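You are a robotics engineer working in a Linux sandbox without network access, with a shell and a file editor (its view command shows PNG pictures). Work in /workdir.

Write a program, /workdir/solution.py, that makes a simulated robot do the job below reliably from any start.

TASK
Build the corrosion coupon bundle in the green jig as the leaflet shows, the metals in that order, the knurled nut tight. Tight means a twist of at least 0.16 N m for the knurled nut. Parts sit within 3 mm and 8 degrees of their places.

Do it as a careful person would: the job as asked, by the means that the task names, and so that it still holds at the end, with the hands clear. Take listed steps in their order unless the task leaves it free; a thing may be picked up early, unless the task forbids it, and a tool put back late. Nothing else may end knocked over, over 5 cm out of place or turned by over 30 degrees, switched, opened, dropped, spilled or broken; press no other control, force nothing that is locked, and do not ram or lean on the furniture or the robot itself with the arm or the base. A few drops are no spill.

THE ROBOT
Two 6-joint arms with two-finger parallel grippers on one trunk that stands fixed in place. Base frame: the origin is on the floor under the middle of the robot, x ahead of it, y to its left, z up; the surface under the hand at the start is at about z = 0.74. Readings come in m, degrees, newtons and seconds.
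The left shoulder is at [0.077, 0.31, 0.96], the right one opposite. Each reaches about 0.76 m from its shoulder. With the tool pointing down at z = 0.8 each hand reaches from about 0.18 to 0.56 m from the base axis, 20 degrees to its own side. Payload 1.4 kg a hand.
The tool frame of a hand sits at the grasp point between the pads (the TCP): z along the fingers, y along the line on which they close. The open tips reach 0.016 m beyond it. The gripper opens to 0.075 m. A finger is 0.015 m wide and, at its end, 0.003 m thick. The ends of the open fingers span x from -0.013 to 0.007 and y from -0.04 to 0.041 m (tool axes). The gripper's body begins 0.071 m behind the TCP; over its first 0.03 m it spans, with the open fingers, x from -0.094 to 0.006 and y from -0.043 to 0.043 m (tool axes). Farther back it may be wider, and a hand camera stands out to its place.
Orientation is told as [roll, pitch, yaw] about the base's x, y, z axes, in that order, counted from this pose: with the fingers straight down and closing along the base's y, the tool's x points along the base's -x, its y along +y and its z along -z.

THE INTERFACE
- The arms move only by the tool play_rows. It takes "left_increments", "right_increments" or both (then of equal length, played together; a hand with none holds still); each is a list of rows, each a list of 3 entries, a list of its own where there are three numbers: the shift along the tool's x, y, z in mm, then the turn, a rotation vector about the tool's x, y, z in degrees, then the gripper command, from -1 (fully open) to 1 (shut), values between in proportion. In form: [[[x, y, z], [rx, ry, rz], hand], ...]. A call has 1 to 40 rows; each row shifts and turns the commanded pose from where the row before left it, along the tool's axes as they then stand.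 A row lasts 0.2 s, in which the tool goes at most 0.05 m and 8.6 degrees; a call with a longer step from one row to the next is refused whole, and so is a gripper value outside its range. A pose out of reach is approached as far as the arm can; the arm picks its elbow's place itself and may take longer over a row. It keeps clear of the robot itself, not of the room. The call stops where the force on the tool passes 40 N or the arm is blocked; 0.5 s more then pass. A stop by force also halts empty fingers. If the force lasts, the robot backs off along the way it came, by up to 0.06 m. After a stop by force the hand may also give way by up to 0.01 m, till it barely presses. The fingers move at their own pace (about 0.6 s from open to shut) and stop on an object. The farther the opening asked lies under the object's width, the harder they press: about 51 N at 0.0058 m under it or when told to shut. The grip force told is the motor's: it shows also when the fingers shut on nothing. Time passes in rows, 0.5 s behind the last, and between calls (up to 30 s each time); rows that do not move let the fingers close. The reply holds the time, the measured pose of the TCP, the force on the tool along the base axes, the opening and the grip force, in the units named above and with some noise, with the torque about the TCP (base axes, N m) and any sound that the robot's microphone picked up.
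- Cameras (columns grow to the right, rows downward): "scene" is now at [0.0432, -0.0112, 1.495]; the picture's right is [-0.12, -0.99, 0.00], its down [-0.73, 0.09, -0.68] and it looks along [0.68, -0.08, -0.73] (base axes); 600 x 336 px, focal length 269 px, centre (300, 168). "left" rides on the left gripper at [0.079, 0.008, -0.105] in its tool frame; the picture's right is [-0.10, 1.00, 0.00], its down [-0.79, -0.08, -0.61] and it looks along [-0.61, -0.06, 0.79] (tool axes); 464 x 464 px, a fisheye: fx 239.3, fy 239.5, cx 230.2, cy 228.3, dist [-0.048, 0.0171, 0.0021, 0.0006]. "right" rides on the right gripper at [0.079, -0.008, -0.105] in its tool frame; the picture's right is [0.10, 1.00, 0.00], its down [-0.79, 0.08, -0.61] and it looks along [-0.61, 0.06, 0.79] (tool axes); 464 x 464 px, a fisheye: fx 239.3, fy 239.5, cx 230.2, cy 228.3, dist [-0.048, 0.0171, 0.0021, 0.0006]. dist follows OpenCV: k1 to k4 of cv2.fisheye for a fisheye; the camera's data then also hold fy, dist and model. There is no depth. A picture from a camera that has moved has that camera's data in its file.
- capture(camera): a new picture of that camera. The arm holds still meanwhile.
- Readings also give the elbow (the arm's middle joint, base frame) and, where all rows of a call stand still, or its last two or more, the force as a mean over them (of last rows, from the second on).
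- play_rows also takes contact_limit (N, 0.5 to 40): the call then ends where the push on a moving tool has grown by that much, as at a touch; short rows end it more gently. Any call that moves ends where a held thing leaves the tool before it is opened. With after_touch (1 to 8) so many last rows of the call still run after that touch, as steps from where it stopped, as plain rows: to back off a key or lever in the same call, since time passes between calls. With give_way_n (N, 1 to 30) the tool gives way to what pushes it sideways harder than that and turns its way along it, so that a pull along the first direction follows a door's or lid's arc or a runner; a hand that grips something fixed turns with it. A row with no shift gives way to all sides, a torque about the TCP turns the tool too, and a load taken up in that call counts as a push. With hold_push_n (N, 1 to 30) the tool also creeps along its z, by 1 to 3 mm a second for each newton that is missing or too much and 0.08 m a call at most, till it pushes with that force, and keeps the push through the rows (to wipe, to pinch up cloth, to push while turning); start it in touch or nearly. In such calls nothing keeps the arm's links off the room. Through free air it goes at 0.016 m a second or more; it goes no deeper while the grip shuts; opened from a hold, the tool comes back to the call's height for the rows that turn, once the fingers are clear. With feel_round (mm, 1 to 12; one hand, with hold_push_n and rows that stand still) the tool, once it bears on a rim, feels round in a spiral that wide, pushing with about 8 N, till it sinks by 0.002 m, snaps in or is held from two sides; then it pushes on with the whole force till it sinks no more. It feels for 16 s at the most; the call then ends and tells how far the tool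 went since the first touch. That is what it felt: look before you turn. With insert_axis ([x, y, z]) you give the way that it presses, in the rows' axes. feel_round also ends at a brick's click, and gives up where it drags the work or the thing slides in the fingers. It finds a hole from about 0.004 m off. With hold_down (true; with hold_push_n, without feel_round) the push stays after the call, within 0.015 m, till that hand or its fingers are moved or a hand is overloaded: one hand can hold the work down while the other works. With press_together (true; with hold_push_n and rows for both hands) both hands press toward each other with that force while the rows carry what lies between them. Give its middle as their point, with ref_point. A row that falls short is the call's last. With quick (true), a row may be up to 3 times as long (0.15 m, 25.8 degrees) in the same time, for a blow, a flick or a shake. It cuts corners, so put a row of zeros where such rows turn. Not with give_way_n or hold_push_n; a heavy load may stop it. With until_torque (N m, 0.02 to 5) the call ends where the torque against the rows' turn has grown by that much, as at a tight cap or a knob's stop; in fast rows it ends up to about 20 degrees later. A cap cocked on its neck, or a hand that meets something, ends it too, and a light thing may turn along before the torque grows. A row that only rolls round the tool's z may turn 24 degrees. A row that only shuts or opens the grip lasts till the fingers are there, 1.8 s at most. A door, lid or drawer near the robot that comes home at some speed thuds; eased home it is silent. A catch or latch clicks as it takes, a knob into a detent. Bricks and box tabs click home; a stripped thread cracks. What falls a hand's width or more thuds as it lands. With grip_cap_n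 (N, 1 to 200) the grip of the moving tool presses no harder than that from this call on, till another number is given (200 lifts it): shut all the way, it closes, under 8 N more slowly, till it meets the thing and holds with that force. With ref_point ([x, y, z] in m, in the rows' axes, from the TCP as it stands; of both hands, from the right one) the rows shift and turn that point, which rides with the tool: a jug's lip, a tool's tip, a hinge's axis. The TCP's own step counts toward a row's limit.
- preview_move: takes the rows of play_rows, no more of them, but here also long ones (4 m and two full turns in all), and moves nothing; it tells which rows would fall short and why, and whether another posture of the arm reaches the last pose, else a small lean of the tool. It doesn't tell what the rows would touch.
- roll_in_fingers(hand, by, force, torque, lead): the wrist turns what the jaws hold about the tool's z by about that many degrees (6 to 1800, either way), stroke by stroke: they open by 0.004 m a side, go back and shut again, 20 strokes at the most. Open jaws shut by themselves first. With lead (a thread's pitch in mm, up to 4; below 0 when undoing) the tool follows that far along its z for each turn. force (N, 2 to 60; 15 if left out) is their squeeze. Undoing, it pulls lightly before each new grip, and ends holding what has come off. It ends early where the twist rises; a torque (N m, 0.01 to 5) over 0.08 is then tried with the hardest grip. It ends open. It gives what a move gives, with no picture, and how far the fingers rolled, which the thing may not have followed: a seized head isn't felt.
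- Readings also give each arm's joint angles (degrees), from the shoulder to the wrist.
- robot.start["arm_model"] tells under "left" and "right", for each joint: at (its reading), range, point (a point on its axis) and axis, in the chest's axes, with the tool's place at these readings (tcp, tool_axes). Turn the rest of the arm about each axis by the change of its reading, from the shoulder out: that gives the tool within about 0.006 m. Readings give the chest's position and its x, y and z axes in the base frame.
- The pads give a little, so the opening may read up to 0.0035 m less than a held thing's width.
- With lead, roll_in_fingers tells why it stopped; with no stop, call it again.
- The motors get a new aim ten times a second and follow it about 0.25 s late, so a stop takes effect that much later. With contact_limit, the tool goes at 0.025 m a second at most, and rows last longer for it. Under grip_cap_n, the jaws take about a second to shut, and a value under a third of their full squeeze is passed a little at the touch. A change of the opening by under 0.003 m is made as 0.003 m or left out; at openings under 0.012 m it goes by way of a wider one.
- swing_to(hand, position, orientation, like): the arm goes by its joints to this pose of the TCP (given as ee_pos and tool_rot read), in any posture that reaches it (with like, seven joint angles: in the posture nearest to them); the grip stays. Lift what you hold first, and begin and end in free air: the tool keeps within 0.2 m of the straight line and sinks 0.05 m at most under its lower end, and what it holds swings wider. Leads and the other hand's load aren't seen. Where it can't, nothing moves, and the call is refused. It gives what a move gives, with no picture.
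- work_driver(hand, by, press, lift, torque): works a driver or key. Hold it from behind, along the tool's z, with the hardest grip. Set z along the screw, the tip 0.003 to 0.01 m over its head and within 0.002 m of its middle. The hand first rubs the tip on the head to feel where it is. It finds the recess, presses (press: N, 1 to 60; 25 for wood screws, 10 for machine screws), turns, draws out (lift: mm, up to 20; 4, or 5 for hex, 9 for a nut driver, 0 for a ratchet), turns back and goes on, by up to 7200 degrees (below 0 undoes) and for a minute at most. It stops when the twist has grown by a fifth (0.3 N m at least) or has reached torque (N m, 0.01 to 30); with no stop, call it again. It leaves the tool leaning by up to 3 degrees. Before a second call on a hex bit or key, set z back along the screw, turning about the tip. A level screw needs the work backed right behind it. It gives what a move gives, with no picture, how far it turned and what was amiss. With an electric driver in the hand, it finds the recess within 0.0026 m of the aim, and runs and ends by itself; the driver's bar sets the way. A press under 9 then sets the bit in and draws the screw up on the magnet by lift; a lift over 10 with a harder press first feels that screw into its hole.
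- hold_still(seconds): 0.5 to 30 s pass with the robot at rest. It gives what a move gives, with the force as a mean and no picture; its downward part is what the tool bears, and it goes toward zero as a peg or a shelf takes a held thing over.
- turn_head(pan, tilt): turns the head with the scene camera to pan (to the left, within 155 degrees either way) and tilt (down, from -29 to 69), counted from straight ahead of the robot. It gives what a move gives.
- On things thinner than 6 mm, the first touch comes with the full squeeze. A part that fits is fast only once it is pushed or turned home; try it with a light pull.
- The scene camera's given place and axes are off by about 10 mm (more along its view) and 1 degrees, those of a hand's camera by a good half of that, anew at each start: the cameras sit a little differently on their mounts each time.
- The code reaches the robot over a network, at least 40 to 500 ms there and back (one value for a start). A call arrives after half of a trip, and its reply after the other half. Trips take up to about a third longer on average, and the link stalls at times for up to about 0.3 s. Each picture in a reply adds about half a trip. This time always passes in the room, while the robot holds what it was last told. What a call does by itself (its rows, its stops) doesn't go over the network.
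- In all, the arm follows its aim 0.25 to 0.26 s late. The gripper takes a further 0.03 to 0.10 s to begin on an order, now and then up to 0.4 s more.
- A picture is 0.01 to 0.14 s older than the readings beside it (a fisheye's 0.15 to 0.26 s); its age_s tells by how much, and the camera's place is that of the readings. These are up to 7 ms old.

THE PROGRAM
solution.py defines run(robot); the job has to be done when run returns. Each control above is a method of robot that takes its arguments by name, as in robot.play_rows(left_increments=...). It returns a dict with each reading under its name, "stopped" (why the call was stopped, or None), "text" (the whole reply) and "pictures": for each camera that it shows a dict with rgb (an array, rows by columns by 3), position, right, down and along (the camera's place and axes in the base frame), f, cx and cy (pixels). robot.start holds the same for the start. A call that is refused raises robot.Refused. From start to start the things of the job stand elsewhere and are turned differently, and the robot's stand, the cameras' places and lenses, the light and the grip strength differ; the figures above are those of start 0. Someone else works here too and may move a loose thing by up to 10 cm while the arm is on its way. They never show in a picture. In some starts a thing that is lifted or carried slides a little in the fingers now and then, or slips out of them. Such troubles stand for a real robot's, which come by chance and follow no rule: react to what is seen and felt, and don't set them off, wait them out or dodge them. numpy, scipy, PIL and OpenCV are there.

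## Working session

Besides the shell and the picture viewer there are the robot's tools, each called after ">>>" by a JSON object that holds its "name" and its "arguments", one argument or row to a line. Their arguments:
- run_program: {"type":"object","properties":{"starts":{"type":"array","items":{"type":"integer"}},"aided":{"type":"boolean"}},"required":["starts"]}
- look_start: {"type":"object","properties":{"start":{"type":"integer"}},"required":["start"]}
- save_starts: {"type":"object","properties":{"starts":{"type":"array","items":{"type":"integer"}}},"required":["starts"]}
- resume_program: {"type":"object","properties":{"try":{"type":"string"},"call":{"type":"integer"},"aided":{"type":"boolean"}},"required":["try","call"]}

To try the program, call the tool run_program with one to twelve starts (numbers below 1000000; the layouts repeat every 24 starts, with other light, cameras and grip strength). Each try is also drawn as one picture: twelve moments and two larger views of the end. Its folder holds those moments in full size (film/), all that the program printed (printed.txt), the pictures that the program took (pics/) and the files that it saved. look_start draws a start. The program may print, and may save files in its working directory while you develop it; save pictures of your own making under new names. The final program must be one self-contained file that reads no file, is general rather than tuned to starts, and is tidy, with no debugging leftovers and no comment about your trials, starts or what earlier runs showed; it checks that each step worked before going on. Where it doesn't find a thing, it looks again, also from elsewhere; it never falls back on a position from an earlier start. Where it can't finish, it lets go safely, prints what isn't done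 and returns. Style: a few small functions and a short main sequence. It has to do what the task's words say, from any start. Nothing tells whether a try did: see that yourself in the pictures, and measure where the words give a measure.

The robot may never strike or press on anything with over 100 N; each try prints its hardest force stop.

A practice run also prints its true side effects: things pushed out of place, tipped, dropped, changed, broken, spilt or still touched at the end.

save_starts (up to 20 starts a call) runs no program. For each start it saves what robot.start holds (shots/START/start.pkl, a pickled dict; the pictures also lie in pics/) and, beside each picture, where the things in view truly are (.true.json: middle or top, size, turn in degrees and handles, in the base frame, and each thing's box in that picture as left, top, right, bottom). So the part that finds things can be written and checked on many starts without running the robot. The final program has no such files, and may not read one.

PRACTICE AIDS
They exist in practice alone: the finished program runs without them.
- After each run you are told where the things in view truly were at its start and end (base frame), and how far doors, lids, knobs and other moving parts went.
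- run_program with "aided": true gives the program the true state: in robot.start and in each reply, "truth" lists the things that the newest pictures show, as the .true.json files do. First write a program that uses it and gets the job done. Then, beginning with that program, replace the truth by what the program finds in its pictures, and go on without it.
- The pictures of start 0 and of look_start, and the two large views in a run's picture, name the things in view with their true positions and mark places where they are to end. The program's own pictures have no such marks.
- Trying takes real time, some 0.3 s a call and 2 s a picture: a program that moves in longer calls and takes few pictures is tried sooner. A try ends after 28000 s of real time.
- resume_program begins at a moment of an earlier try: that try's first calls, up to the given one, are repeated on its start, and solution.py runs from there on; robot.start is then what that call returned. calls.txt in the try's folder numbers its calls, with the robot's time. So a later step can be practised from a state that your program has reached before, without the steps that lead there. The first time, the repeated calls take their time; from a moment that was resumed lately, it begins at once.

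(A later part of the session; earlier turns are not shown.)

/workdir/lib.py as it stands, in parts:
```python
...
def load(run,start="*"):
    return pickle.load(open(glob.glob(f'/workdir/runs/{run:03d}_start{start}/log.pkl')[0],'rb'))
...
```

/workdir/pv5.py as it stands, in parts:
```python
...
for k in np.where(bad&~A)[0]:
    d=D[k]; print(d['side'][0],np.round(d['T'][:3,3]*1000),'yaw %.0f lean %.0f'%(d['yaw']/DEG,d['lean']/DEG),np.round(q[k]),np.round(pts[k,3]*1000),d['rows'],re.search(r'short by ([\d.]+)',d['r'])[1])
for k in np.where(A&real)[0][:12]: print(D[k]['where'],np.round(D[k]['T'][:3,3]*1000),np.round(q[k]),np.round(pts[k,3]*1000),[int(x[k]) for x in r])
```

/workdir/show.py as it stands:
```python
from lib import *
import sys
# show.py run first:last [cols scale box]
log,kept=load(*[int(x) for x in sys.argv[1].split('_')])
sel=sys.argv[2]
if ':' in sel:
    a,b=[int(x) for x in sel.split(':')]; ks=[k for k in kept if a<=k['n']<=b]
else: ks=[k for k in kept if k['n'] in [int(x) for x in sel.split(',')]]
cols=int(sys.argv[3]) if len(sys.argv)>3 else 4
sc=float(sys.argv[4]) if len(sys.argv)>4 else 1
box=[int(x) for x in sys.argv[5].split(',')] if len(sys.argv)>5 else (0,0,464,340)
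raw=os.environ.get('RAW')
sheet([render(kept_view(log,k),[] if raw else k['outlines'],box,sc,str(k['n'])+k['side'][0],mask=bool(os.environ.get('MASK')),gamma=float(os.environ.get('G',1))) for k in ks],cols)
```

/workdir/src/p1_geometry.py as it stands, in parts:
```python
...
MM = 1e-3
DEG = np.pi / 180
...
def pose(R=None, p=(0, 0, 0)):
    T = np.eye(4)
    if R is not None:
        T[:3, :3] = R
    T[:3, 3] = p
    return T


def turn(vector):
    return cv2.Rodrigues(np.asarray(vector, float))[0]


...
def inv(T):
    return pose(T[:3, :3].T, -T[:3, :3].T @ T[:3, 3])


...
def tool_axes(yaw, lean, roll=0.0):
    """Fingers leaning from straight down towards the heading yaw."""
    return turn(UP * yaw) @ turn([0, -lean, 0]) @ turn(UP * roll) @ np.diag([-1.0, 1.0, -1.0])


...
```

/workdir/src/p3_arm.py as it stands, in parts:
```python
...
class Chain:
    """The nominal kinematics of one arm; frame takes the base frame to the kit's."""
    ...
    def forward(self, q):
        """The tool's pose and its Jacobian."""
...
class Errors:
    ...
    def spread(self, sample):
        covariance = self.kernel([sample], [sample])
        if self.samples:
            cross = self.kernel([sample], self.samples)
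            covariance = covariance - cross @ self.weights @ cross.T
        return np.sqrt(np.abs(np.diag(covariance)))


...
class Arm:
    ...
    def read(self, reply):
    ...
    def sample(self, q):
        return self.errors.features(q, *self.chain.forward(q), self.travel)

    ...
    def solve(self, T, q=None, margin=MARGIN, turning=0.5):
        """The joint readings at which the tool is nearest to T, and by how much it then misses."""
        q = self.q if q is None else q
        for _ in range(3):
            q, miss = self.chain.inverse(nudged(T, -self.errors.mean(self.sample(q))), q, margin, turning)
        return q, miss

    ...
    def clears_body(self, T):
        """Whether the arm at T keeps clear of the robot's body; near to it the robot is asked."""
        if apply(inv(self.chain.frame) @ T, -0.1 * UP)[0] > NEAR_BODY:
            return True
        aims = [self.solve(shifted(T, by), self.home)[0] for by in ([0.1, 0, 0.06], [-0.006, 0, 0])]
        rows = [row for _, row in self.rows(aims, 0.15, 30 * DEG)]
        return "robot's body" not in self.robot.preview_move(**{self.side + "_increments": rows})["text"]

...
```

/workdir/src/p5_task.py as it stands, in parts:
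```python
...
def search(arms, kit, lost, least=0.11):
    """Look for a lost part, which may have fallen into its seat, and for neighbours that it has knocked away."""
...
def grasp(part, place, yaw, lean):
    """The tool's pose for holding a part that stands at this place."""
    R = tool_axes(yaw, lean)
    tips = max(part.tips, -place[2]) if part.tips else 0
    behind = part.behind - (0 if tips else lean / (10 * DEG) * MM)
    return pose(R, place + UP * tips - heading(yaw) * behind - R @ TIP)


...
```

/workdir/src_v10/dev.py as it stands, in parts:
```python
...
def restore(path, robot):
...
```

```bash
cd /workdir && export OMP_NUM_THREADS=1 && python show.py 40_188 134,144,147,149,151,153,161 4 2.2 150,130,330,330 && python - <<'E'
import pickle,numpy as np
L=pickle.load(open('/workdir/runs/040_start188/log.pkl','rb'))[0]
for n in range(140,163):
    name,k,r=L[n]
    sp=[(t['centre'],t['tilt']) for t in r.get('truth',[]) if t['name']=='spacer']
    print(n,name,r.get('right_ee_pos'),r.get('right_width'),r.get('right_contact_force'),sp[:3] if name=='capture' else '')
E
```

```text
140 play_rows [0.2259, -0.1019, 0.7608] 0.0241 [-0.7, -0.7, 0.9] 
141 play_rows [0.2258, -0.1019, 0.7608] 0.0241 [-0.6, -0.4, 1.6] 
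142 play_rows [0.2258, -0.1019, 0.7608] 0.0241 [0.8, -0.1, 0.7] 
143 play_rows [0.2257, -0.1018, 0.7606] 0.012 [-2.0, -1.8, 4.2] 
144 capture None None None [([0.505, -0.05, 0.778], 0), ([0.505, -0.05, 0.789], 0), ([0.505, -0.05, 0.767], 0)]
145 play_rows [0.2285, -0.0994, 0.7829] 0.012 [0.1, 0.7, -2.4] 
146 play_rows [0.5133, -0.0407, 0.9004] 0.012 [0.0, 0.8, -2.7] 
147 capture None None None [([0.511, -0.046, 0.877], 177)]
148 play_rows [0.4976, -0.0487, 0.8755] 0.012 [8.2, 4.6, 1.1] 
149 capture None None None [([0.495, -0.058, 0.854], 177)]
150 play_rows [0.5051, -0.0404, 0.8743] 0.012 [1.4, 0.7, -1.2] 
151 capture None None None [([0.502, -0.05, 0.852], 179)]
152 play_rows [0.5064, -0.0398, 0.8777] 0.0118 [6.3, 3.2, 1.2] 
153 capture None None None [([0.504, -0.049, 0.856], 180)]
154 play_rows [0.5058, -0.0391, 0.8681] 0.0118 [7.8, 3.0, 1.5] 
155 play_rows [0.5058, -0.0389, 0.8676] 0.0118 [6.3, 3.4, 3.4] 
156 play_rows [0.5067, -0.037, 0.8683] 0.0118 [0.6, -0.1, 1.3] 
157 play_rows [0.5068, -0.0371, 0.8668] 0.0118 [4.6, 2.1, 6.5] 
158 play_rows [0.5092, -0.0347, 0.8679] 0.0118 [-6.9, -4.0, -1.1] 
159 play_rows [0.5096, -0.0358, 0.8675] 0.0199 [-7.2, -3.0, -0.4] 
160 play_rows [0.5096, -0.0367, 0.8786] 0.0199 [-6.1, -3.1, -1.3] 
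161 capture None None None [([0.543, 0.028, 0.746], 90)]
162 play_rows [0.5097, -0.0367, 0.879] 0.0238 [-7.7, -4.1, -1.0] 
```

View /workdir/v/a.png

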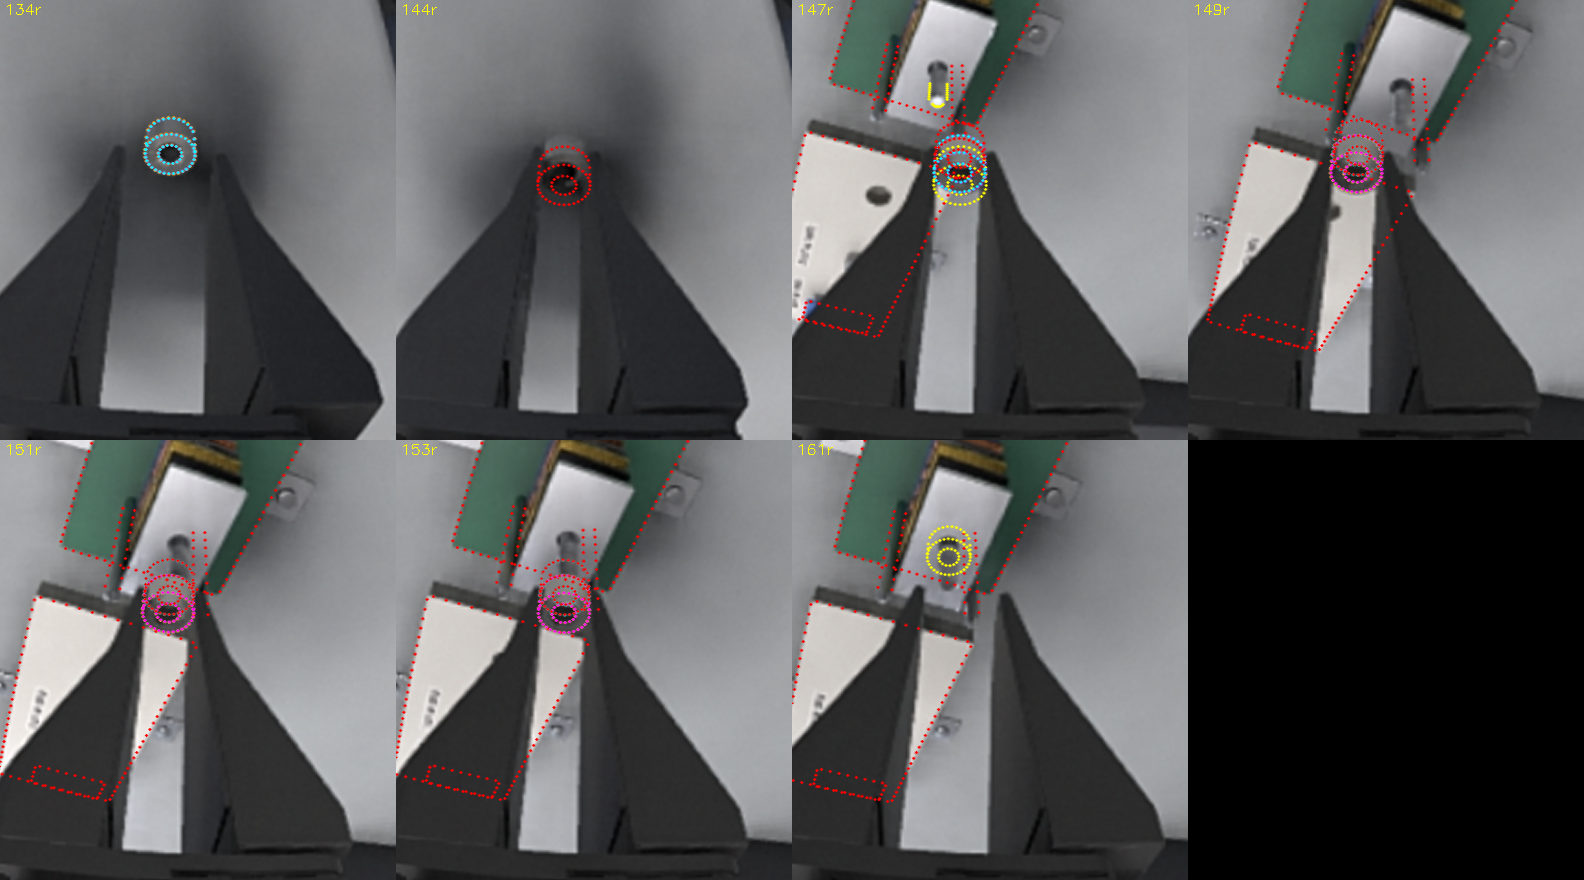

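```bash
cd /workdir && export OMP_NUM_THREADS=1 && python - <<'E'
import pickle,numpy as np
L=pickle.load(open('/workdir/runs/040_start188/log.pkl','rb'))[0]
print(L[0][2]['arm_model']['right']['range'])
for n in range(129,145):
    name,k,r=L[n]
    if name=='play_rows': print(n,r.get('right_ee_pos'),r.get('right_joint angles'),r.get('right_contact_force'),np.round(k['right_increments'][-1][0],1),len(k['right_increments']),r['text'][:60].replace('\n',' '))
E
grep -h -A4 "lowered" runs/0[23][0-9]_start*/notes.txt | grep "lowered\|SEATED" | python -c "
import sys,re
L=sys.stdin.read().splitlines(); n=0
for a,b in zip(L,L[1:]):
    if 'lowered' in a and 'SEATED' in b:
        n+=1
        m=re.search(r'\] (-?[\d.]+) (\d+) ',a.split('lowered')[1])
        if m and float(m[1])<-4: print(a[:70],'|',b[:70])
print(n)"
```

```text
[[-148.0, 173.0], [-88.0, 118.0], [0.0, 0.0], [2.0, 175.0], [-88.0, 88.0], [2.0, 178.0], [-118.0, 118.0]]
129 [0.2312, -0.1057, 0.8095] [48.6, 11.1, 0.0, 133.6, 25.7, 87.8, -8.1] [0.2, -0.3, 2.9] [0. 0. 0.] 22 t: 836.1 left_ee_pos: [0.2639, 0.4753, 1.0626] left_tool_rot
131 [0.2288, -0.1049, 0.7663] [48.9, 18.8, 0.0, 137.2, 14.2, 87.7, -7.7] [1.0, -0.9, 2.9] [0. 0. 0.] 13 t: 839.7 left_ee_pos: [0.2639, 0.4753, 1.0627] left_tool_rot
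133 [0.227, -0.1005, 0.7663] [49.6, 19.1, 0.0, 136.6, 14.3, 87.5, -6.5] [-0.3, -0.6, 2.1] [0. 0. 0.] 12 t: 843.1 left_ee_pos: [0.2639, 0.4753, 1.0627] left_tool_rot
135 [0.226, -0.1017, 0.7609] [49.5, 20.0, 0.0, 137.3, 12.8, 87.5, -6.5] [0.0, 0.2, 2.3] [ 0.8 -0.1  2.7] 3 t: 844.7 left_ee_pos: [0.2639, 0.4753, 1.0627] left_tool_rot
136 [0.226, -0.1018, 0.7609] [49.5, 20.0, 0.0, 137.3, 12.8, 87.5, -6.5] [0.2, 0.0, 1.8] [ 0.2 -0.   1. ] 2 t: 845.7 left_ee_pos: [0.2638, 0.4753, 1.0627] left_tool_rot
137 [0.2259, -0.1018, 0.7609] [49.5, 20.0, 0.0, 137.3, 12.8, 87.5, -6.5] [0.5, 0.1, 1.8] [ 0.2 -0.   1. ] 2 t: 846.7 left_ee_pos: [0.2638, 0.4753, 1.0627] left_tool_rot
138 [0.2259, -0.1018, 0.7608] [49.5, 20.0, 0.0, 137.3, 12.8, 87.5, -6.5] [0.7, -0.1, 1.6] [ 0.2 -0.   1. ] 2 t: 847.6 left_ee_pos: [0.2638, 0.4753, 1.0627] left_tool_rot
139 [0.2259, -0.1019, 0.7608] [49.5, 20.0, 0.0, 137.3, 12.8, 87.5, -6.5] [-0.6, -0.3, 2.0] [ 0.2 -0.   1. ] 2 t: 848.6 left_ee_pos: [0.2638, 0.4753, 1.0627] left_tool_rot
140 [0.2259, -0.1019, 0.7608] [49.5, 20.0, 0.0, 137.3, 12.8, 87.5, -6.5] [-0.7, -0.7, 0.9] [ 0.2 -0.   1. ] 2 t: 849.6 left_ee_pos: [0.2638, 0.4753, 1.0627] left_tool_rot
141 [0.2258, -0.1019, 0.7608] [49.5, 20.0, 0.0, 137.3, 12.8, 87.5, -6.5] [-0.6, -0.4, 1.6] [ 0.4 -0.   2. ] 1 t: 850.4 left_ee_pos: [0.2638, 0.4753, 1.0627] left_tool_rot
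142 [0.2258, -0.1019, 0.7608] [49.5, 20.0, 0.0, 137.3, 12.8, 87.5, -6.5] [0.8, -0.1, 0.7] [ 0.5 -0.   1.9] 1 t: 851.1 left_ee_pos: [0.2638, 0.4753, 1.0627] left_tool_rot
143 [0.2257, -0.1018, 0.7606] [49.6, 20.1, 0.0, 137.3, 12.8, 87.5, -6.5] [-2.0, -1.8, 4.2] [0. 0. 0.] 1 t: 852.1 left_ee_pos: [0.2638, 0.4753, 1.0627] left_tool_rot
[162] lowered [ 1.  -0.1 49.8] -5.7 42 2.3 | [165] SEATED lead coupon 0.82 true-est lead  [-0.8 -0.2  0.5] tilt 0
[357] lowered [ 2.  -0.7 91.6] -14.6 75 1.1 | [360] SEATED aluminium coupon 0.85 true-est alumi [-0.6  0.1  0.5] til
[71] lowered [ 0.  -0.1 31.6] -5.1 20 2.0 | [74] SEATED end plate 0.64 true-est end p [-0.6  0.4  0.5] tilt 0
[138] lowered [ 0.9 -0.7 37.6] -4.6 31 0.8 | [141] SEATED copper coupon 0.69 true-est coppe [-1.1 -0.4  0.5] tilt 0
[99] lowered [ 0.6 -1.5 65.8] -5.6 23 1.4 | [102] SEATED spacer 0.83 true-est space [-0.7  0.5  0.9] tilt 0
[121] lowered [ 0.8 -0.2 37.1] -4.1 31 2.1 | [124] SEATED copper coupon 0.62 true-est coppe [-1.5 -0.8  0.6] tilt 0
[146] lowered [ 1.3 -0.9 65.7] -5.8 34 1.2 | [149] SEATED spacer 0.83 true-est space [-0.7  0.5  1. ] tilt 0
[215] lowered [ 1.1  0.2 59.5] -4.5 53 2.8 | [218] SEATED brass coupon 0.62 true-est brass [-0.4 -0.6  0.4] tilt 0
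[286] lowered [ 0.6  0.1 74.1] -5.1 67 1.8 | [289] SEATED spacer 0.68 true-est space [-0.4 -0.8  0.9] tilt 0
[179] lowered [ 1.2  0.8 52.4] -4.4 23 2.3 | [182] SEATED spacer 0.71 true-est space [-0.7 -0.4  0.9] tilt 0
[204] lowered [ 1.   1.3 37.7] -4.7 31 1.5 | [207] SEATED copper coupon 0.6 true-est coppe [-0.6  0.4  0.4] tilt 0
[227] lowered [ 0.2 -0.7 65.2] -6.0 34 1.6 | [230] SEATED spacer 0.83 true-est space [-0.5 -0.2  1. ] tilt 0
[282] lowered [ 0.1  0.6 59.7] -5.5 45 1.0 | [285] SEATED spacer 0.74 true-est space [-0.7 -0.8  0.9] tilt 0
[330] lowered [ 0.8  0.4 70.2] -6.3 56 1.9 | [333] SEATED spacer 0.82 true-est space [-0.5 -0.4  0.9] tilt 0
[439] lowered [ 0.8  0.2 82.2] -5.2 75 0.6 | [442] SEATED aluminium coupon 0.68 true-est alumi [-0.5 -0.3  0.4] til
[781] lowered [ 0.8  0.  70.1] -7.0 42 2.0 | [784] SEATED spacer 0.68 true-est space [-0.1 -0.2  1. ] tilt 0
[803] lowered [ 0.4  0.1 57.9] -5.9 50 0.9 | [806] SEATED brass coupon 0.78 true-est brass [-0.5  0.1  0.5] tilt 0
[215] lowered [ 1.3 -0.7 31.2] -6.6 20 1.8 | [218] SEATED end plate 0.78 true-est end p [-0.5  0.6  0.3] tilt 0
[327] lowered [ 0.1 -0.3 37.3] -4.3 31 2.7 | [330] SEATED copper coupon 0.69 true-est coppe [-1.  -0.4  0.5] tilt 0
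[415] lowered [ 1.4 -1.4 66.8] -6.1 34 1.4 | [418] SEATED spacer 0.83 true-est space [-0.4  0.1  1. ] tilt 0
[549] lowered [ 0.5  0.1 69.1] -5.6 42 2.5 | [552] SEATED spacer 0.65 true-est space [-0.5 -0.4  0.9] tilt 0
[628] lowered [ 0.3 -0.  80.8] -20.8 53 -1.3 | [631] SEATED spacer 0.67 true-est space [ 0.1 -0.8  0.9] tilt 0
[456] lowered [ 0.7 -0.3 30.4] -7.4 20 2.4 | [459] SEATED end plate 0.59 true-est end p [-0.6  0.4  0.5] tilt 0
[598] lowered [ 1.  -0.8 39.4] -6.4 31 0.9 | [601] SEATED copper coupon 0.68 true-est coppe [-0.6 -0.   0.5] tilt 1
[719] lowered [ 0.4  0.5 60.4] -5.4 53 1.6 | [722] SEATED brass coupon 0.66 true-est brass [-0.7 -0.3  0.5] tilt 0
[785] lowered [ 1.3 -0.  62.7] -4.7 56 1.8 | [788] SEATED spacer 0.73 true-est space [-0.6 -0.1  1. ] tilt 0
[587] lowered [ 0.2 -0.2 27.2] -5.2 20 2.2 | [590] SEATED copper coupon 0.68 true-est coppe [-0.7 -0.1  0.5] tilt 0
[84] lowered [ 0.2 -2.2 31.4] -6.7 20 2.4 | [87] SEATED end plate 0.9 true-est end p [-0.3  0.2  0.3] tilt 0
[161] lowered [ 0.8 -0.5 71.9] -4.4 34 1.5 | [164] SEATED spacer 0.77 true-est space [-1.1 -0.2  0.9] tilt 0
[236] lowered [ 2.9  1.4 60.3] -5.3 53 1.5 | [239] SEATED brass coupon 0.64 true-est brass [-1.   0.1  0.6] tilt 0
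[336] lowered [ 0.4 -0.1 81.1] -4.1 75 1.8 | [339] SEATED aluminium coupon 0.71 true-est alumi [-0.8  0.3  0.3] til
[86] lowered [ 1.2 -0.7 31.6] -7.3 20 2.2 | [89] SEATED end plate 0.75 true-est end p [-0.7 -0.5  0.4] tilt 0
[133] lowered [-2.   1.2 89.3] -56.3 31 -0.9 | [136] SEATED copper coupon 0.66 true-est coppe [0.  0.3 0.5] tilt 0
[202] lowered [ 0.4  0.4 57.1] -4.8 45 0.6 | [205] SEATED spacer 0.7 true-est space [-0.9 -0.4  0.9] tilt 0
[253] lowered [ 0.4  0.4 64. ] -6.0 56 2.5 | [256] SEATED spacer 0.62 true-est space [-0.4 -0.8  0.9] tilt 0
[318] lowered [ 0.5 -0.4 77.8] -5.5 67 1.5 | [321] SEATED spacer 0.64 true-est space [-1.   0.2  0.8] tilt 0
[348] lowered [ 1.5 -0.1 81.3] -4.3 75 1.6 | [351] SEATED aluminium coupon 0.67 true-est alumi [-0.6 -0.4  0.5] til
[282] lowered [-1.8 -0.4 90.2] -46.2 42 -1.1 | [285] SEATED lead coupon 0.68 true-est lead  [-0.2  0.   0.5] tilt 0
[86] lowered [ 0.2 -0.4 30.6] -5.1 20 0.9 | [89] SEATED end plate 0.64 true-est end p [-0.8 -0.5  0.4] tilt 0
[155] lowered [ 0.8  0.  37.3] -4.3 31 1.6 | [158] SEATED copper coupon 0.85 true-est coppe [-0.1  0.1  0.5] tilt 0
[297] lowered [ 0.9  0.6 60.4] -5.4 53 1.5 | [300] SEATED brass coupon 0.68 true-est brass [-0.7 -0.   0.5] tilt 0
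[107] lowered [ 1.3  1.3 62.9] -6.4 23 1.4 | [110] SEATED spacer 0.76 true-est space [-0.6  0.3  1. ] tilt 0
[157] lowered [ 1.5  0.8 62. ] -5.6 34 1.3 | [160] SEATED spacer 0.77 true-est space [-0.8 -0.2  0.9] tilt 0
[260] lowered [-0.2  1.  62.4] -4.4 56 1.1 | [263] SEATED spacer 0.76 true-est space [-1.  -0.2  0.9] tilt 0
[223] lowered [ 0.9  0.2 48.1] -4.1 42 1.5 | [226] SEATED lead coupon 0.68 true-est lead  [-0.6 -0.2  0.4] tilt 0
[394] lowered [ 0.9  1.2 74. ] -5.0 67 2.1 | [397] SEATED spacer 0.71 true-est space [-1.5 -0.4  0.8] tilt 0
[87] lowered [ 0.5  0.4 29.2] -4.6 20 2.0 | [90] SEATED end plate 0.77 true-est end p [-0.6 -0.1  0.5] tilt 0
[114] lowered [ 1.6  0.9 65.1] -6.2 23 1.7 | [117] SEATED spacer 0.85 true-est space [-0.3  0.1  1. ] tilt 0
[143] lowered [ 0.8 -0.3 90.6] -57.6 31 1.6 | [146] SEATED copper coupon 0.62 true-est coppe [-1.  -0.2  0.5] tilt 0
[190] lowered [ 0.9  0.2 50.9] -6.9 42 1.5 | [193] SEATED lead coupon 0.6 true-est lead  [-1.1  0.4  0.4] tilt 0
[281] lowered [ 1.5 -0.5 72.2] -6.2 64 0.7 | [284] SEATED iron coupon 0.6 true-est iron  [-0.6 -0.2  0.3] tilt 0
[154] lowered [-0.1 -0.7 37.7] -4.7 31 1.9 | [157] SEATED copper coupon 0.61 true-est coppe [-0.6  0.1  0.5] tilt 0
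[261] lowered [ 0.9  0.2 49.4] -5.4 42 1.6 | [264] SEATED lead coupon 0.63 true-est lead  [-0.2  0.3  0.6] tilt 0
[360] lowered [ 1.3  0.2 92.2] -37.2 53 -2.3 | [363] SEATED brass coupon 0.67 true-est brass [-0.5  0.3  0.5] tilt 0
[172] lowered [ 0.2  0.1 73.7] -4.9 34 1.5 | [175] SEATED spacer 0.71 true-est space [-0.9  0.4  0.9] tilt 0
[204] lowered [ 0.8 -0.2 49.1] -5.1 42 1.0 | [207] SEATED lead coupon 0.82 true-est lead  [-0.5 -0.2  0.5] tilt 0
[236] lowered [ 0.5 -0.4 65.3] -4.9 45 2.7 | [239] SEATED spacer 0.79 true-est space [-0.9  0.3  0.9] tilt 0
[82] lowered [ 0.2 -0.8 30.7] -6.4 20 2.2 | [85] SEATED end plate 0.69 true-est end p [-0.4  0.4  0.4] tilt 0
[104] lowered [ 0.2 -0.9 89.2] -28.7 23 0.1 | [107] SEATED spacer 0.86 true-est space [-0.9  0.3  1. ] tilt 0
[155] lowered [ 1.2  0.2 56.6] -6.2 34 1.9 | [158] SEATED spacer 0.71 true-est space [-0.5  0.3  1. ] tilt 0
[207] lowered [-0.6  0.7 51.3] -4.3 45 1.9 | [210] SEATED spacer 0.74 true-est space [-0.4  0.6  0.9] tilt 0
[120] lowered [ 2.5 -1.1 29.9] -5.8 20 1.5 | [123] SEATED end plate 0.69 true-est end p [-0.4  0.2  0.5] tilt 0
[184] lowered [ 1.4 -0.4 40.2] -7.2 31 2.6 | [187] SEATED copper coupon 0.63 true-est coppe [-0.6  0.7  0.4] tilt 0
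[256] lowered [ 0.9  0.3 50.4] -6.4 42 1.4 | [259] SEATED lead coupon 0.64 true-est lead  [-0.5  1.   0.4] tilt 0
[327] lowered [ 0.9 -0.  60.1] -5.1 53 1.4 | [330] SEATED brass coupon 0.69 true-est brass [-1.4 -0.4  0.6] tilt 0
[471] lowered [-2.5 -1.7 89.1] -23.1 64 -0.9 | [474] SEATED iron coupon 0.68 true-est iron  [-1.2 -0.4  0.5] tilt 0
[160] lowered [ 1.3 -1.1 67.9] -4.4 34 1.6 | [163] SEATED spacer 0.71 true-est space [-0.6  0.3  0.9] tilt 0
[228] lowered [ 1.3  0.5 60.6] -5.6 53 2.2 | [231] SEATED brass coupon 0.63 true-est brass [-1.1  0.3  0.5] tilt 0
[82] lowered [ 1.4 -0.5 31.5] -6.0 20 1.7 | [85] SEATED end plate 0.86 true-est end p [-1.9 -0.8  0.2] tilt 0
[109] lowered [ 0.3 -0.9 72.7] -5.4 23 0.4 | [112] SEATED spacer 0.82 true-est space [-0.8 -0.3  0.9] tilt 0
[152] lowered [ 0.5 -0.3 71. ] -7.0 34 1.1 | [155] SEATED spacer 0.79 true-est space [-0.5 -0.4  1. ] tilt 0
[202] lowered [ 0.5  0.2 67.8] -4.1 45 1.3 | [205] SEATED spacer 0.77 true-est space [-0.6  0.2  0.9] tilt 0
[226] lowered [ 0.9  0.5 61.8] -6.8 53 1.4 | [229] SEATED brass coupon 0.68 true-est brass [-0.7 -0.7  0.5] tilt 0
[272] lowered [ 1.   0.2 71.1] -5.1 64 1.6 | [275] SEATED iron coupon 0.67 true-est iron  [-0.7 -0.4  0.5] tilt 0
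[321] lowered [ 1.  -0.6 92.9] -15.9 75 0.9 | [324] SEATED aluminium coupon 0.71 true-est alumi [-0.5 -0.1  0.4] til
[407] lowered [ 1.3  0.1 73.2] -4.2 67 2.1 | [410] SEATED spacer 0.73 true-est space [-0.9 -0.   0.9] tilt 0
[126] lowered [ 0.2 -0.6 42.1] -4.4 23 2.7 | [129] SEATED spacer 0.61 true-est space [0.3 0.2 1. ] tilt 0
[229] lowered [ 1.1 -0.  60.8] -4.1 45 2.6 | [232] SEATED spacer 0.62 true-est space [-0.5  0.3  0.9] tilt 0
[366] lowered [ 1.1  0.1 74.5] -5.5 67 1.2 | [369] SEATED spacer 0.68 true-est space [-2.2 -0.4  0.8] tilt 0
[92] lowered [ 0.2 -0.6 30.2] -5.5 20 1.9 | [95] SEATED end plate 0.79 true-est end p [-0.8  0.4  0.3] tilt 0
[86] lowered [ 2.3 -0.  69.7] -43.7 20 0.7 | [89] SEATED end plate 0.68 true-est end p [-0.7 -0.1  0.4] tilt 0
[147] lowered [-0.  -0.3 59. ] -4.7 23 1.1 | [150] SEATED spacer 0.76 true-est space [-0.4  0.3  1. ] tilt 0
[196] lowered [ 0.7  0.1 67.1] -4.9 34 1.2 | [199] SEATED spacer 0.74 true-est space [-0.3  0.1  1. ] tilt 0
[226] lowered [-0.4 -1.  50.7] -6.7 42 1.4 | [229] SEATED lead coupon 0.58 true-est lead  [-0.7  0.3  0.4] tilt 0
[311] lowered [ 0.8 -0.2 65.5] -7.5 56 0.8 | [314] SEATED spacer 0.58 true-est space [-0.5 -0.8  0.9] tilt 0
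[112] lowered [ 1.2  0.  59.8] -5.5 23 1.3 | [115] SEATED spacer 0.74 true-est space [-0.3  0.2  1. ] tilt 0
[161] lowered [-0.3  0.6 65.7] -4.3 34 1.5 | [164] SEATED spacer 0.79 true-est space [-0.6 -0.5  1. ] tilt 0
[281] lowered [ 1.   0.1 72. ] -6.0 64 2.6 | [284] SEATED iron coupon 0.74 true-est iron  [-0.9 -0.7  0.6] tilt 0
[92] lowered [ 0.6  0.8 31.5] -6.5 20 0.8 | [95] SEATED end plate 0.86 true-est end p [-0.7 -0.3  0.3] tilt 0
[140] lowered [ 0.6 -0.5 38.8] -5.8 31 1.3 | [143] SEATED copper coupon 0.67 true-est coppe [-0.4 -0.5  0.3] tilt 0
[192] lowered [ 1.4 -0.3 48.9] -4.9 42 1.6 | [195] SEATED lead coupon 0.61 true-est lead  [-0.9 -0.8  0.4] tilt 0
[217] lowered [ 1.6 -0.6 67.2] -4.1 45 2.0 | [220] SEATED spacer 0.71 true-est space [-0.5 -0.5  1. ] tilt 0
[423] lowered [ 0.5  0.7 50.3] -6.3 42 1.6 | [426] SEATED lead coupon 0.78 true-est lead  [-0.9 -0.8  0.3] tilt 0
[617] lowered [ 2.5 -1.2 89.5] -12.5 75 -1.1 | [620] SEATED aluminium coupon 0.82 true-est alumi [-0.9 -0.4  0.5] til
[83] lowered [ 0.1 -0.5 31.1] -6.2 20 1.6 | [86] SEATED end plate 0.65 true-est end p [-1.   0.3  0.5] tilt 0
[107] lowered [ 0.7 -0.2 56.2] -5.1 23 1.7 | [110] SEATED spacer 0.83 true-est space [-0.4  0.1  0.9] tilt 0
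[176] lowered [ 1.3 -0.5 56.7] -4.7 34 2.0 | [179] SEATED spacer 0.8 true-est space [-0.2  0.1  1. ] tilt 0
[264] lowered [-0.2 -0.7 59.2] -4.2 53 1.4 | [267] SEATED brass coupon 0.68 true-est brass [ 0.  -0.4  0.4] tilt 0
[81] lowered [-1.5 -0.1 92.5] -68.1 20 -1.7 | [84] SEATED end plate 0.68 true-est end p [-0.4  0.4  0.6] tilt 0
[351] lowered [ 1.1  0.1 91.7] -36.7 53 -1.1 | [354] SEATED brass coupon 0.64 true-est brass [-0.4  0.2  0.3] tilt 0
[450] lowered [ 1.1 -0.9 73.1] -4.1 67 1.0 | [453] SEATED spacer 0.86 true-est space [-0.7 -0.4  0.9] tilt 0
[185] lowered [ 1.3  0.9 48.5] -4.5 42 0.9 | [188] SEATED lead coupon 0.65 true-est lead  [-0.9 -0.5  0.4] tilt 0
[86] lowered [-1.  -2.5 89.8] -63.9 20 -0.4 | [89] SEATED end plate 0.64 true-est end p [-0.7 -0.4  0.3] tilt 0 0.33
[122] lowered [ 1.  -0.2 64.3] -6.0 23 1.0 | [125] SEATED spacer 0.79 true-est space [-0.5 -0.1  1. ] tilt 0 0.5
[147] lowered [ 0.9  0.1 92.1] -59.1 31 -3.0 | [150] SEATED copper coupon 0.63 true-est coppe [-0.7  0.2  0.5] tilt 0
[170] lowered [-0.1 -0.3 58.9] -5.1 34 0.8 | [173] SEATED spacer 0.77 true-est space [-0.2  0.3  1. ] tilt 0 0.5
[221] lowered [ 0.7 -0.5 58.7] -4.5 45 0.5 | [224] SEATED spacer 0.76 true-est space [-0.5 -0.4  0.9] tilt 0 0.5
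[245] lowered [ 0.4 -0.6 59.5] -4.5 53 1.8 | [248] SEATED brass coupon 0.54 true-est brass [-1.1 -0.7  0.4] tilt 0 
[266] lowered [-1.2 -1.4 62.7] -4.7 56 1.0 | [269] SEATED spacer 0.65 true-est space [-0.1 -0.5  0.9] tilt 0 0.5
[325] lowered [ 0.5  0.1 74.8] -5.8 67 1.5 | [328] SEATED spacer 0.64 true-est space [-0.5 -0.2  0.9] tilt 0 0.5
[134] lowered [-0.8  0.1 39.2] -6.2 31 1.3 | [137] SEATED copper coupon 0.68 true-est coppe [-0.5 -0.4  0.4] tilt 0
[183] lowered [ 0.7  0.7 49.1] -5.1 42 1.7 | [186] SEATED lead coupon 0.61 true-est lead  [-0.6 -0.5  0.5] tilt 0 0
[84] lowered [ 1.6 -1.2 65.9] -40.8 20 -1.6 | [87] SEATED end plate 0.89 true-est end p [-0.1 -0.3  0.4] tilt 0 0.33
[137] lowered [-2.2  0.7 89.4] -56.4 31 -0.7 | [140] SEATED copper coupon 0.67 true-est coppe [-0.7  0.1  0.6] tilt 0
[159] lowered [ 1.6  0.3 68.6] -6.2 34 1.2 | [162] SEATED spacer 0.68 true-est space [-0.1 -0.   1. ] tilt 0 0.5
[183] lowered [ 0.1 -1.  50.2] -6.2 42 1.6 | [186] SEATED lead coupon 0.61 true-est lead  [-0.6 -0.2  0.5] tilt 0 0
[205] lowered [ 0.8  0.7 64.9] -5.1 45 2.2 | [208] SEATED spacer 0.65 true-est space [-0.5 -0.3  1. ] tilt 0 0.5
[226] lowered [ 0.6  0.1 61.3] -6.3 53 1.8 | [229] SEATED brass coupon 0.63 true-est brass [-0.3  0.5  0.4] tilt 0 
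[251] lowered [-0.4 -0.9 63.5] -5.5 56 1.3 | [254] SEATED spacer 0.61 true-est space [-0.3 -0.9  0.9] tilt 0 0.5
[298] lowered [ 1.3  0.1 73.4] -4.4 67 2.7 | [301] SEATED spacer 0.71 true-est space [-0.2 -0.4  0.9] tilt 0 0.5
[372] lowered [ 0.6  1.  92.1] -4.1 86 1.4 | [375] SEATED end plate 0.82 true-est end p [-0.9  0.1  0.6] tilt 0 0.3
[189] lowered [ 0.4 -0.2 48.8] -4.8 42 2.3 | [192] SEATED lead coupon 0.68 true-est lead  [-0.7  0.4  0.5] tilt 0 0
[239] lowered [ 0.7  0.4 59.5] -4.5 53 1.0 | [242] SEATED brass coupon 0.68 true-est brass [-0.6 -0.6  0.5] tilt 0 
[79] lowered [ 1.1 -0.1 29.9] -5.6 20 1.7 | [82] SEATED end plate 0.64 true-est end p [-0.6  0.3  0.5] tilt 0 0.33
[151] lowered [ 0.6 -0.5 37.3] -4.3 31 0.0 | [154] SEATED copper coupon 0.65 true-est coppe [-0.7 -0.4  0.5] tilt 0
[303] lowered [ 0.9  0.1 61.1] -6.1 53 1.3 | [306] SEATED brass coupon 0.68 true-est brass [-0.5 -0.4  0.4] tilt 0 
[345] lowered [ 0.7  0.5 63.3] -5.3 56 1.3 | [348] SEATED spacer 0.76 true-est space [-0.6 -0.3  1. ] tilt 0 0.5
[419] lowered [ 0.1  0.8 73.7] -4.7 67 1.0 | [422] SEATED spacer 0.91 true-est space [-0.6  0.2  0.9] tilt 0 0.5
[293] lowered [ 0.6  0.4 59.4] -4.4 53 1.7 | [296] SEATED brass coupon 0.59 true-est brass [-1.9 -0.1  0.4] tilt 0 
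[429] lowered [ 0.   0.3 81.4] -4.4 75 1.1 | [432] SEATED aluminium coupon 0.65 true-est alumi [-0.4 -0.1  0.5] til
[219] lowered [ 0.8 -0.2 48.7] -4.7 42 1.5 | [222] SEATED lead coupon 0.65 true-est lead  [-0.7 -0.2  0.5] tilt 0 0
[109] lowered [ 1.1 -0.7 28.8] -4.5 20 0.5 | [112] SEATED end plate 0.64 true-est end p [-0.9 -0.2  0.4] tilt 0 0.3
[133] lowered [ 0.8 -0.2 52.5] -4.3 23 1.6 | [136] SEATED spacer 0.79 true-est space [-0.3  0.2  1. ] tilt 0 0.5
[109] lowered [ 0.6 -0.5 71.7] -4.1 23 1.4 | [112] SEATED spacer 0.74 true-est space [-0.9  0.3  0.9] tilt 0 0.5
[141] lowered [ 1.6 -0.2 37.4] -4.4 31 1.2 | [144] SEATED copper coupon 0.62 true-est coppe [-0.6  0.3  0.4] tilt 0
[287] lowered [ 0.9 -1.3 71.8] -5.8 64 1.6 | [290] SEATED iron coupon 0.75 true-est iron  [-1.3  0.4  0.6] tilt 0 0
[183] lowered [ 1.6  1.2 50.1] -6.1 42 1.6 | [186] SEATED lead coupon 0.82 true-est lead  [-0.7 -0.5  0.5] tilt 0 0
[279] lowered [ 1.2  0.4 92.6] -26.6 64 0.7 | [282] SEATED iron coupon 0.84 true-est iron  [-1.4 -0.7  0.5] tilt 0 0
[355] lowered [ 0.9  0.2 83.5] -6.5 75 1.3 | [358] SEATED aluminium coupon 0.89 true-est alumi [-1.1  0.   0.6] til
[87] lowered [ 1.2 -0.3 47.2] -23.2 20 -0.3 | [90] SEATED end plate 0.76 true-est end p [-0.6  0.4  0.4] tilt 0 0.33
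[255] lowered [ 0.6 -0.1 60.3] -5.3 53 0.4 | [258] SEATED brass coupon 0.69 true-est brass [-0.9 -0.9  0.5] tilt 0 
[368] lowered [ 0.7  0.2 81.3] -4.3 75 1.6 | [371] SEATED aluminium coupon 0.74 true-est alumi [-0.8  0.2  0.4] til
[168] lowered [ 0.6  1.7 38.8] -5.8 31 1.5 | [171] SEATED copper coupon 0.32 true-est space [ 4.4 -2.  -6.7] tilt 2
[115] lowered [ 0.6  1.1 52.6] -4.5 23 0.7 | [118] SEATED spacer 0.73 true-est space [-0.5 -0.5  0.9] tilt 0 0.5
[344] lowered [ 0.2 -0.3 61.4] -6.4 53 1.5 | [347] SEATED brass coupon 0.65 true-est brass [-0.1  0.2  0.4] tilt 0 
[443] lowered [ 0.2 -0.2 77.3] -8.3 67 1.4 | [446] SEATED spacer 0.7 true-est space [-1.   0.3  0.8] tilt 0 0.5
[190] lowered [ 0.8 -0.2 48.8] -4.8 42 1.6 | [193] SEATED lead coupon 0.7 true-est lead  [-0.8  0.3  0.4] tilt 0 0.
[329] lowered [ 0.9 -0.  74.7] -5.7 67 1.7 | [332] SEATED spacer 0.7 true-est space [-0.6  0.2  0.8] tilt 0 0.5
[110] lowered [ 1.5 -1.8 62.6] -5.1 23 2.1 | [113] SEATED spacer 0.88 true-est space [-0.9  0.4  0.9] tilt 0 0.5
[134] lowered [ 1.2  0.1 37.3] -4.3 31 1.9 | [137] SEATED copper coupon 0.62 true-est coppe [-0.7  0.4  0.4] tilt 0
[161] lowered [ 1.3 -2.2 66.1] -4.5 34 2.2 | [164] SEATED spacer 0.8 true-est space [-1.1  0.1  0.9] tilt 0 0.5
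[184] lowered [ 1.5 -0.2 48.6] -4.6 42 1.0 | [187] SEATED lead coupon 0.59 true-est lead  [-0.9 -0.4  0.4] tilt 0 0
[210] lowered [ 0.6 -0.2 68.8] -5.0 45 1.2 | [213] SEATED spacer 0.83 true-est space [-1.  -0.5  0.9] tilt 0 0.5
[83] lowered [ 1.5 -0.7 91.4] -67.3 20 -1.0 | [86] SEATED end plate 0.62 true-est end p [-0.9 -0.3  0.4] tilt 0 0.33
[201] lowered [ 1.4  0.1 60.4] -5.2 34 1.7 | [204] SEATED spacer 0.85 true-est space [-0.2 -0.1  1. ] tilt 0 0.5
[227] lowered [-0.5 -1.3 89.1] -45.1 42 -2.7 | [230] SEATED lead coupon 0.88 true-est lead  [-0.5 -0.9  0.4] tilt 0 0
[113] lowered [ 2.4 -2.  70.4] -5.4 23 1.8 | [116] SEATED spacer 0.8 true-est space [-0.5 -0.   1. ] tilt 0 0.5
[134] lowered [ 0.6  0.5 37.8] -4.8 31 1.5 | [137] SEATED copper coupon 0.61 true-est coppe [-0.8  0.5  0.4] tilt 0
[180] lowered [ 1.2 -0.  50.4] -6.4 42 2.1 | [183] SEATED lead coupon 0.6 true-est lead  [-0.6 -0.3  0.4] tilt 0 0.
[233] lowered [ 0.2  0.8 59.1] -4.1 53 1.9 | [236] SEATED brass coupon 0.74 true-est brass [-0.7  0.3  0.5] tilt 0 
[177] lowered [ 1.1  0.3 48.1] -4.1 42 1.4 | [180] SEATED lead coupon 0.63 true-est lead  [-0.5  0.2  0.4] tilt 0 0
[231] lowered [ 2.5  1.1 59.9] -4.9 53 1.6 | [234] SEATED brass coupon 0.68 true-est brass [-0.6  0.6  0.4] tilt 0 
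[97] lowered [-2.2  0.3 89.8] -66.7 20 0.9 | [100] SEATED end plate 0.68 true-est end p [-0.3 -0.4  0.5] tilt 0 0.3
[118] lowered [ 1.3  0.4 49.8] -5.7 23 1.8 | [121] SEATED spacer 0.74 true-est space [-0.5  0.4  1. ] tilt 0 0.5
[277] lowered [ 0.1  0.6 62.9] -4.9 56 1.2 | [280] SEATED spacer 0.74 true-est space [-0.6  0.6  0.9] tilt 0 0.5
[143] lowered [ 1.2  0.4 40.2] -7.2 31 1.3 | [146] SEATED copper coupon 0.63 true-est coppe [-0.6  0.2  0.4] tilt 0
[192] lowered [ 0.7  0.5 50.5] -6.5 42 1.8 | [195] SEATED lead coupon 0.65 true-est lead  [-0.5 -0.4  0.4] tilt 0 0
[236] lowered [ 0.6  0.1 59.5] -4.5 53 1.6 | [239] SEATED brass coupon 0.68 true-est brass [-0.6 -0.5  0.3] tilt 0 
[395] lowered [ 0.5  0.5 75.7] -5.6 67 1.5 | [398] SEATED spacer 0.68 true-est space [-0.3 -0.1  0.9] tilt 0 0.5
[115] lowered [ 1.2  0.3 58.8] -5.1 23 2.6 | [118] SEATED spacer 0.88 true-est space [-0.2  0.4  1. ] tilt 0 0.5
[158] lowered [ 1.1  0.1 37.9] -4.9 31 1.2 | [161] SEATED copper coupon 0.67 true-est coppe [-0.6 -0.3  0.5] tilt 0
[379] lowered [ 0.1 -0.7 73.5] -4.5 67 1.9 | [382] SEATED spacer 0.83 true-est space [-0.6  0.2  0.9] tilt 0 0.5
[286] lowered [ 1.1  0.6 72.1] -6.1 64 2.3 | [289] SEATED iron coupon 0.82 true-est iron  [-0.8  0.2  0.7] tilt 0 0
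[88] lowered [-0.  -1.  30.8] -5.7 20 1.2 | [91] SEATED end plate 0.69 true-est end p [-0.8 -0.2  0.4] tilt 0 0.33
[111] lowered [ 2.3  0.5 68.7] -5.6 23 1.2 | [114] SEATED spacer 0.79 true-est space [-0.2  0.4  0.9] tilt 0 0.5
[208] lowered [ 0.6  0.  64.6] -4.1 45 0.9 | [211] SEATED spacer 0.76 true-est space [-0.5  0.3  0.9] tilt 0 0.5
[255] lowered [-0.2  1.1 67.5] -4.6 56 1.7 | [258] SEATED spacer 0.68 true-est space [-0.7 -0.4  1. ] tilt 0 0.5
[161] lowered [ 1.   0.3 68.2] -5.8 34 1.1 | [164] SEATED spacer 0.73 true-est space [-1.  -0.5  1. ] tilt 0 0.5
[180] lowered [ 1.6 -1.  48.6] -4.6 42 0.6 | [183] SEATED lead coupon 0.61 true-est lead  [-0.9  0.7  0.4] tilt 0 0
[273] lowered [ 0.8  0.1 71.6] -5.6 64 0.9 | [276] SEATED iron coupon 0.72 true-est iron  [-0.6  0.3  0.5] tilt 0 0
[93] lowered [ 2.  -0.6 73.7] -48.8 20 -0.7 | [96] SEATED end plate 0.89 true-est end p [-0.8  0.3  0.4] tilt 0 0.33
[145] lowered [ 0.2  0.5 37.2] -4.2 31 1.1 | [148] SEATED copper coupon 0.67 true-est coppe [-0.3  0.3  0.5] tilt 0
[191] lowered [-0.2  1.2 48.4] -4.4 42 0.8 | [194] SEATED lead coupon 0.63 true-est lead  [-0.7 -0.1  0.4] tilt 0 0
[216] lowered [-0.   0.4 55.8] -5.0 45 1.2 | [219] SEATED spacer 0.71 true-est space [-0.9 -0.3  0.9] tilt 0 0.5
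[237] lowered [-0.1 -0.4 60.7] -5.7 53 2.5 | [240] SEATED brass coupon 0.6 true-est brass [-0.5 -0.5  0.3] tilt 0 0
[289] lowered [ 0.5  0.1 72.1] -6.1 64 1.4 | [292] SEATED iron coupon 0.82 true-est iron  [-0.8  0.1  0.7] tilt 0 0
[314] lowered [ 1.2  0.7 76.1] -6.3 67 0.7 | [317] SEATED spacer 0.73 true-est space [-0.5  0.4  0.9] tilt 0 0.5
[139] lowered [ 0.7  0.5 38.9] -5.9 31 0.5 | [142] SEATED copper coupon 0.66 true-est coppe [-0.6  0.6  0.5] tilt 0
[188] lowered [ 0.3 -0.9 49.1] -5.1 42 -0.3 | [191] SEATED lead coupon 0.65 true-est lead  [-0.7  0.6  0.5] tilt 0 0
[237] lowered [ 0.6 -0.2 60.3] -5.3 53 2.0 | [240] SEATED brass coupon 0.65 true-est brass [-0.7  0.4  0.4] tilt 0 
[305] lowered [ 1.9 -0.3 70.2] -4.2 64 1.0 | [308] SEATED iron coupon 0.72 true-est iron  [-1.1  0.5  0.7] tilt 0 0
[162] lowered [ 0.8  0.7 37.1] -4.1 31 0.9 | [165] SEATED copper coupon 0.68 true-est coppe [-0.5 -0.3  0.5] tilt 0
[309] lowered [ 0.2 -0.9 60.6] -5.6 53 1.0 | [312] SEATED brass coupon 0.66 true-est brass [-0.1 -0.2  0.5] tilt 0 
[378] lowered [ 0.7  0.5 70.2] -4.2 64 1.0 | [381] SEATED iron coupon 0.7 true-est iron  [-0.8 -0.2  0.6] tilt 0 0.
[113] lowered [ 1.1 -0.2 53.5] -4.7 23 1.4 | [116] SEATED spacer 0.86 true-est space [-0.6  0.3  1. ] tilt 0 0.5
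[309] lowered [ 0.1  0.4 60. ] -5.0 53 1.4 | [312] SEATED brass coupon 0.58 true-est brass [-1.4 -0.4  0.4] tilt 0 
[381] lowered [ 0.6  0.5 70.4] -4.4 64 1.3 | [384] SEATED iron coupon 0.73 true-est iron  [-1.   0.   0.6] tilt 0 0
[484] lowered [ 0.8  0.1 82.2] -5.2 75 1.7 | [487] SEATED aluminium coupon 0.72 true-est alumi [-0.8 -0.4  0.5] til
1143
```

```bash
cd /workdir && export OMP_NUM_THREADS=1 && python - <<'E'
from lib import *
L,K=load(40,188)
for n in (135,137,142): print(n,L[n][2]['stopped'],[ (k,v) for k,v in L[n][2].items() if not k.startswith(('left','right','truth','pictures','text','chest'))], L[n][2]['text'][-150:].replace('\n',' '))
ch=Chain(L[0][2],'right')
import re
print(len([1 for l in L if l[0]=='preview_move']), len([1 for l in L if l[0]=='preview_move' and 'body' in l[2]['text']]))
# where did each preview end?
r0=[l for l in L[:47] if 'right_ee_pos' in l[2]][-1][2]
A=pose(Rotation.from_euler("xyz", r0["right_tool_rot"], degrees=True).as_matrix()@tool_axes(0,0), r0['right_ee_pos'])
for l in L[47:129]:
    if l[0]=='preview_move' and 'right_increments' in l[1]:
        T=A.copy()
        for s,r,_ in l[1]['right_increments']: T=T@pose(turn(np.array(r)*DEG),np.array(s)*MM)
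        if T[0,3]<0.26 and T[2,2]<-0.985:
            m=re.search(r'short by ([\d.]+)',l[2]['text']); print(np.round(T[:3,3]/MM),np.round(np.degrees(np.arctan2(-T[1,0],-T[0,0]))),m and m[1],end=' | ')
E
```

```text
135 None [('stopped', None), ('t', 844.7), ('head pan, tilt', [-0.9, 58.3])]  of: [0.0, -40.0] chest position: [-0.0001, 0.0001, 0.96] chest axes: [[1.0, 0.0, 0.0], [0.0, 1.0, 0.0], [0.0, 0.0, 1.0]] head pan, tilt: [-0.9, 58.3]
137 None [('stopped', None), ('t', 846.7), ('head pan, tilt', [-0.9, 58.3])]  of: [0.0, -40.0] chest position: [-0.0001, 0.0001, 0.96] chest axes: [[1.0, 0.0, 0.0], [0.0, 1.0, 0.0], [0.0, 0.0, 1.0]] head pan, tilt: [-0.9, 58.3]
142 None [('stopped', None), ('t', 851.1), ('head pan, tilt', [-0.9, 58.3])]  of: [0.0, -40.0] chest position: [-0.0001, 0.0001, 0.96] chest axes: [[1.0, 0.0, 0.0], [0.0, 1.0, 0.0], [0.0, 0.0, 1.0]] head pan, tilt: [-0.9, 58.3]
82 74
[ 239. -105.  758.] -50.0 0.013 | [ 239. -106.  758.] -65.0 None | 
```

```bash
cd /workdir && export OMP_NUM_THREADS=1 && grep locate runs/040_start188/notes.txt | sed -n '/\[13[0-9]\]/p' | cut -c1-150; python - <<'E'
from lib import *
L,K=load(40,188)
arms,kit,_,_=restore('runs/040_start188/cp_46.pkl',None)
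sp=[p for p in kit.loose if isinstance(p,Spacer)][0]; arm=arms[1]
T=grasp(sp,sp.P[:3,3],60*DEG,6*DEG)
q=arm.solve(T,arm.home)[0]
print('plan q',q/DEG,(inv(arm.chain.frame)@arm.chain.forward(q)[0])[:3,3]/MM,'spread',arm.errors.spread(arm.sample(q))/MM)
r0=[l for l in L[:47] if 'right_ee_pos' in l[2]][-1][2]
print('aim',arm.aim/DEG,arm.q/DEG)
A=inv(arm.chain.frame)@arm.chain.forward(arm.aim)[0]
import re
for l in L[47:129]:
    if l[0]=='preview_move' and 'right_increments' in l[1]:
        T=A.copy()
        for s,r,_ in l[1]['right_increments']: T=T@pose(turn(np.array(r)*DEG),np.array(s)*MM)
        if T[0,3]<0.26 and 'body' not in l[2]['text']: print(np.round(T[:3,3]/MM),np.round(np.degrees(np.arctan2(-T[1,0],-T[0,0]))),np.round(np.degrees(np.arccos(-T[2,2]))),l[2]['text'][:100])
E
```

```text
plan q [ 49.   20.6 137.3  12.1  87.3  -7.5] [ 228.7 -102.8  758.3] spread [ 4.2  4.9  2.9 13.4 12.6 12.8]
aim [-35.   -0.9  85.9  83.   90.1 -34.9] [-34.7  -0.9  86.2  82.1  90.  -34. ]
[ 222. -103.  758.] 57.0 10.0 every row is in reach
[ 228. -105.  760.] -64.0 7.0 every row is in reach
```

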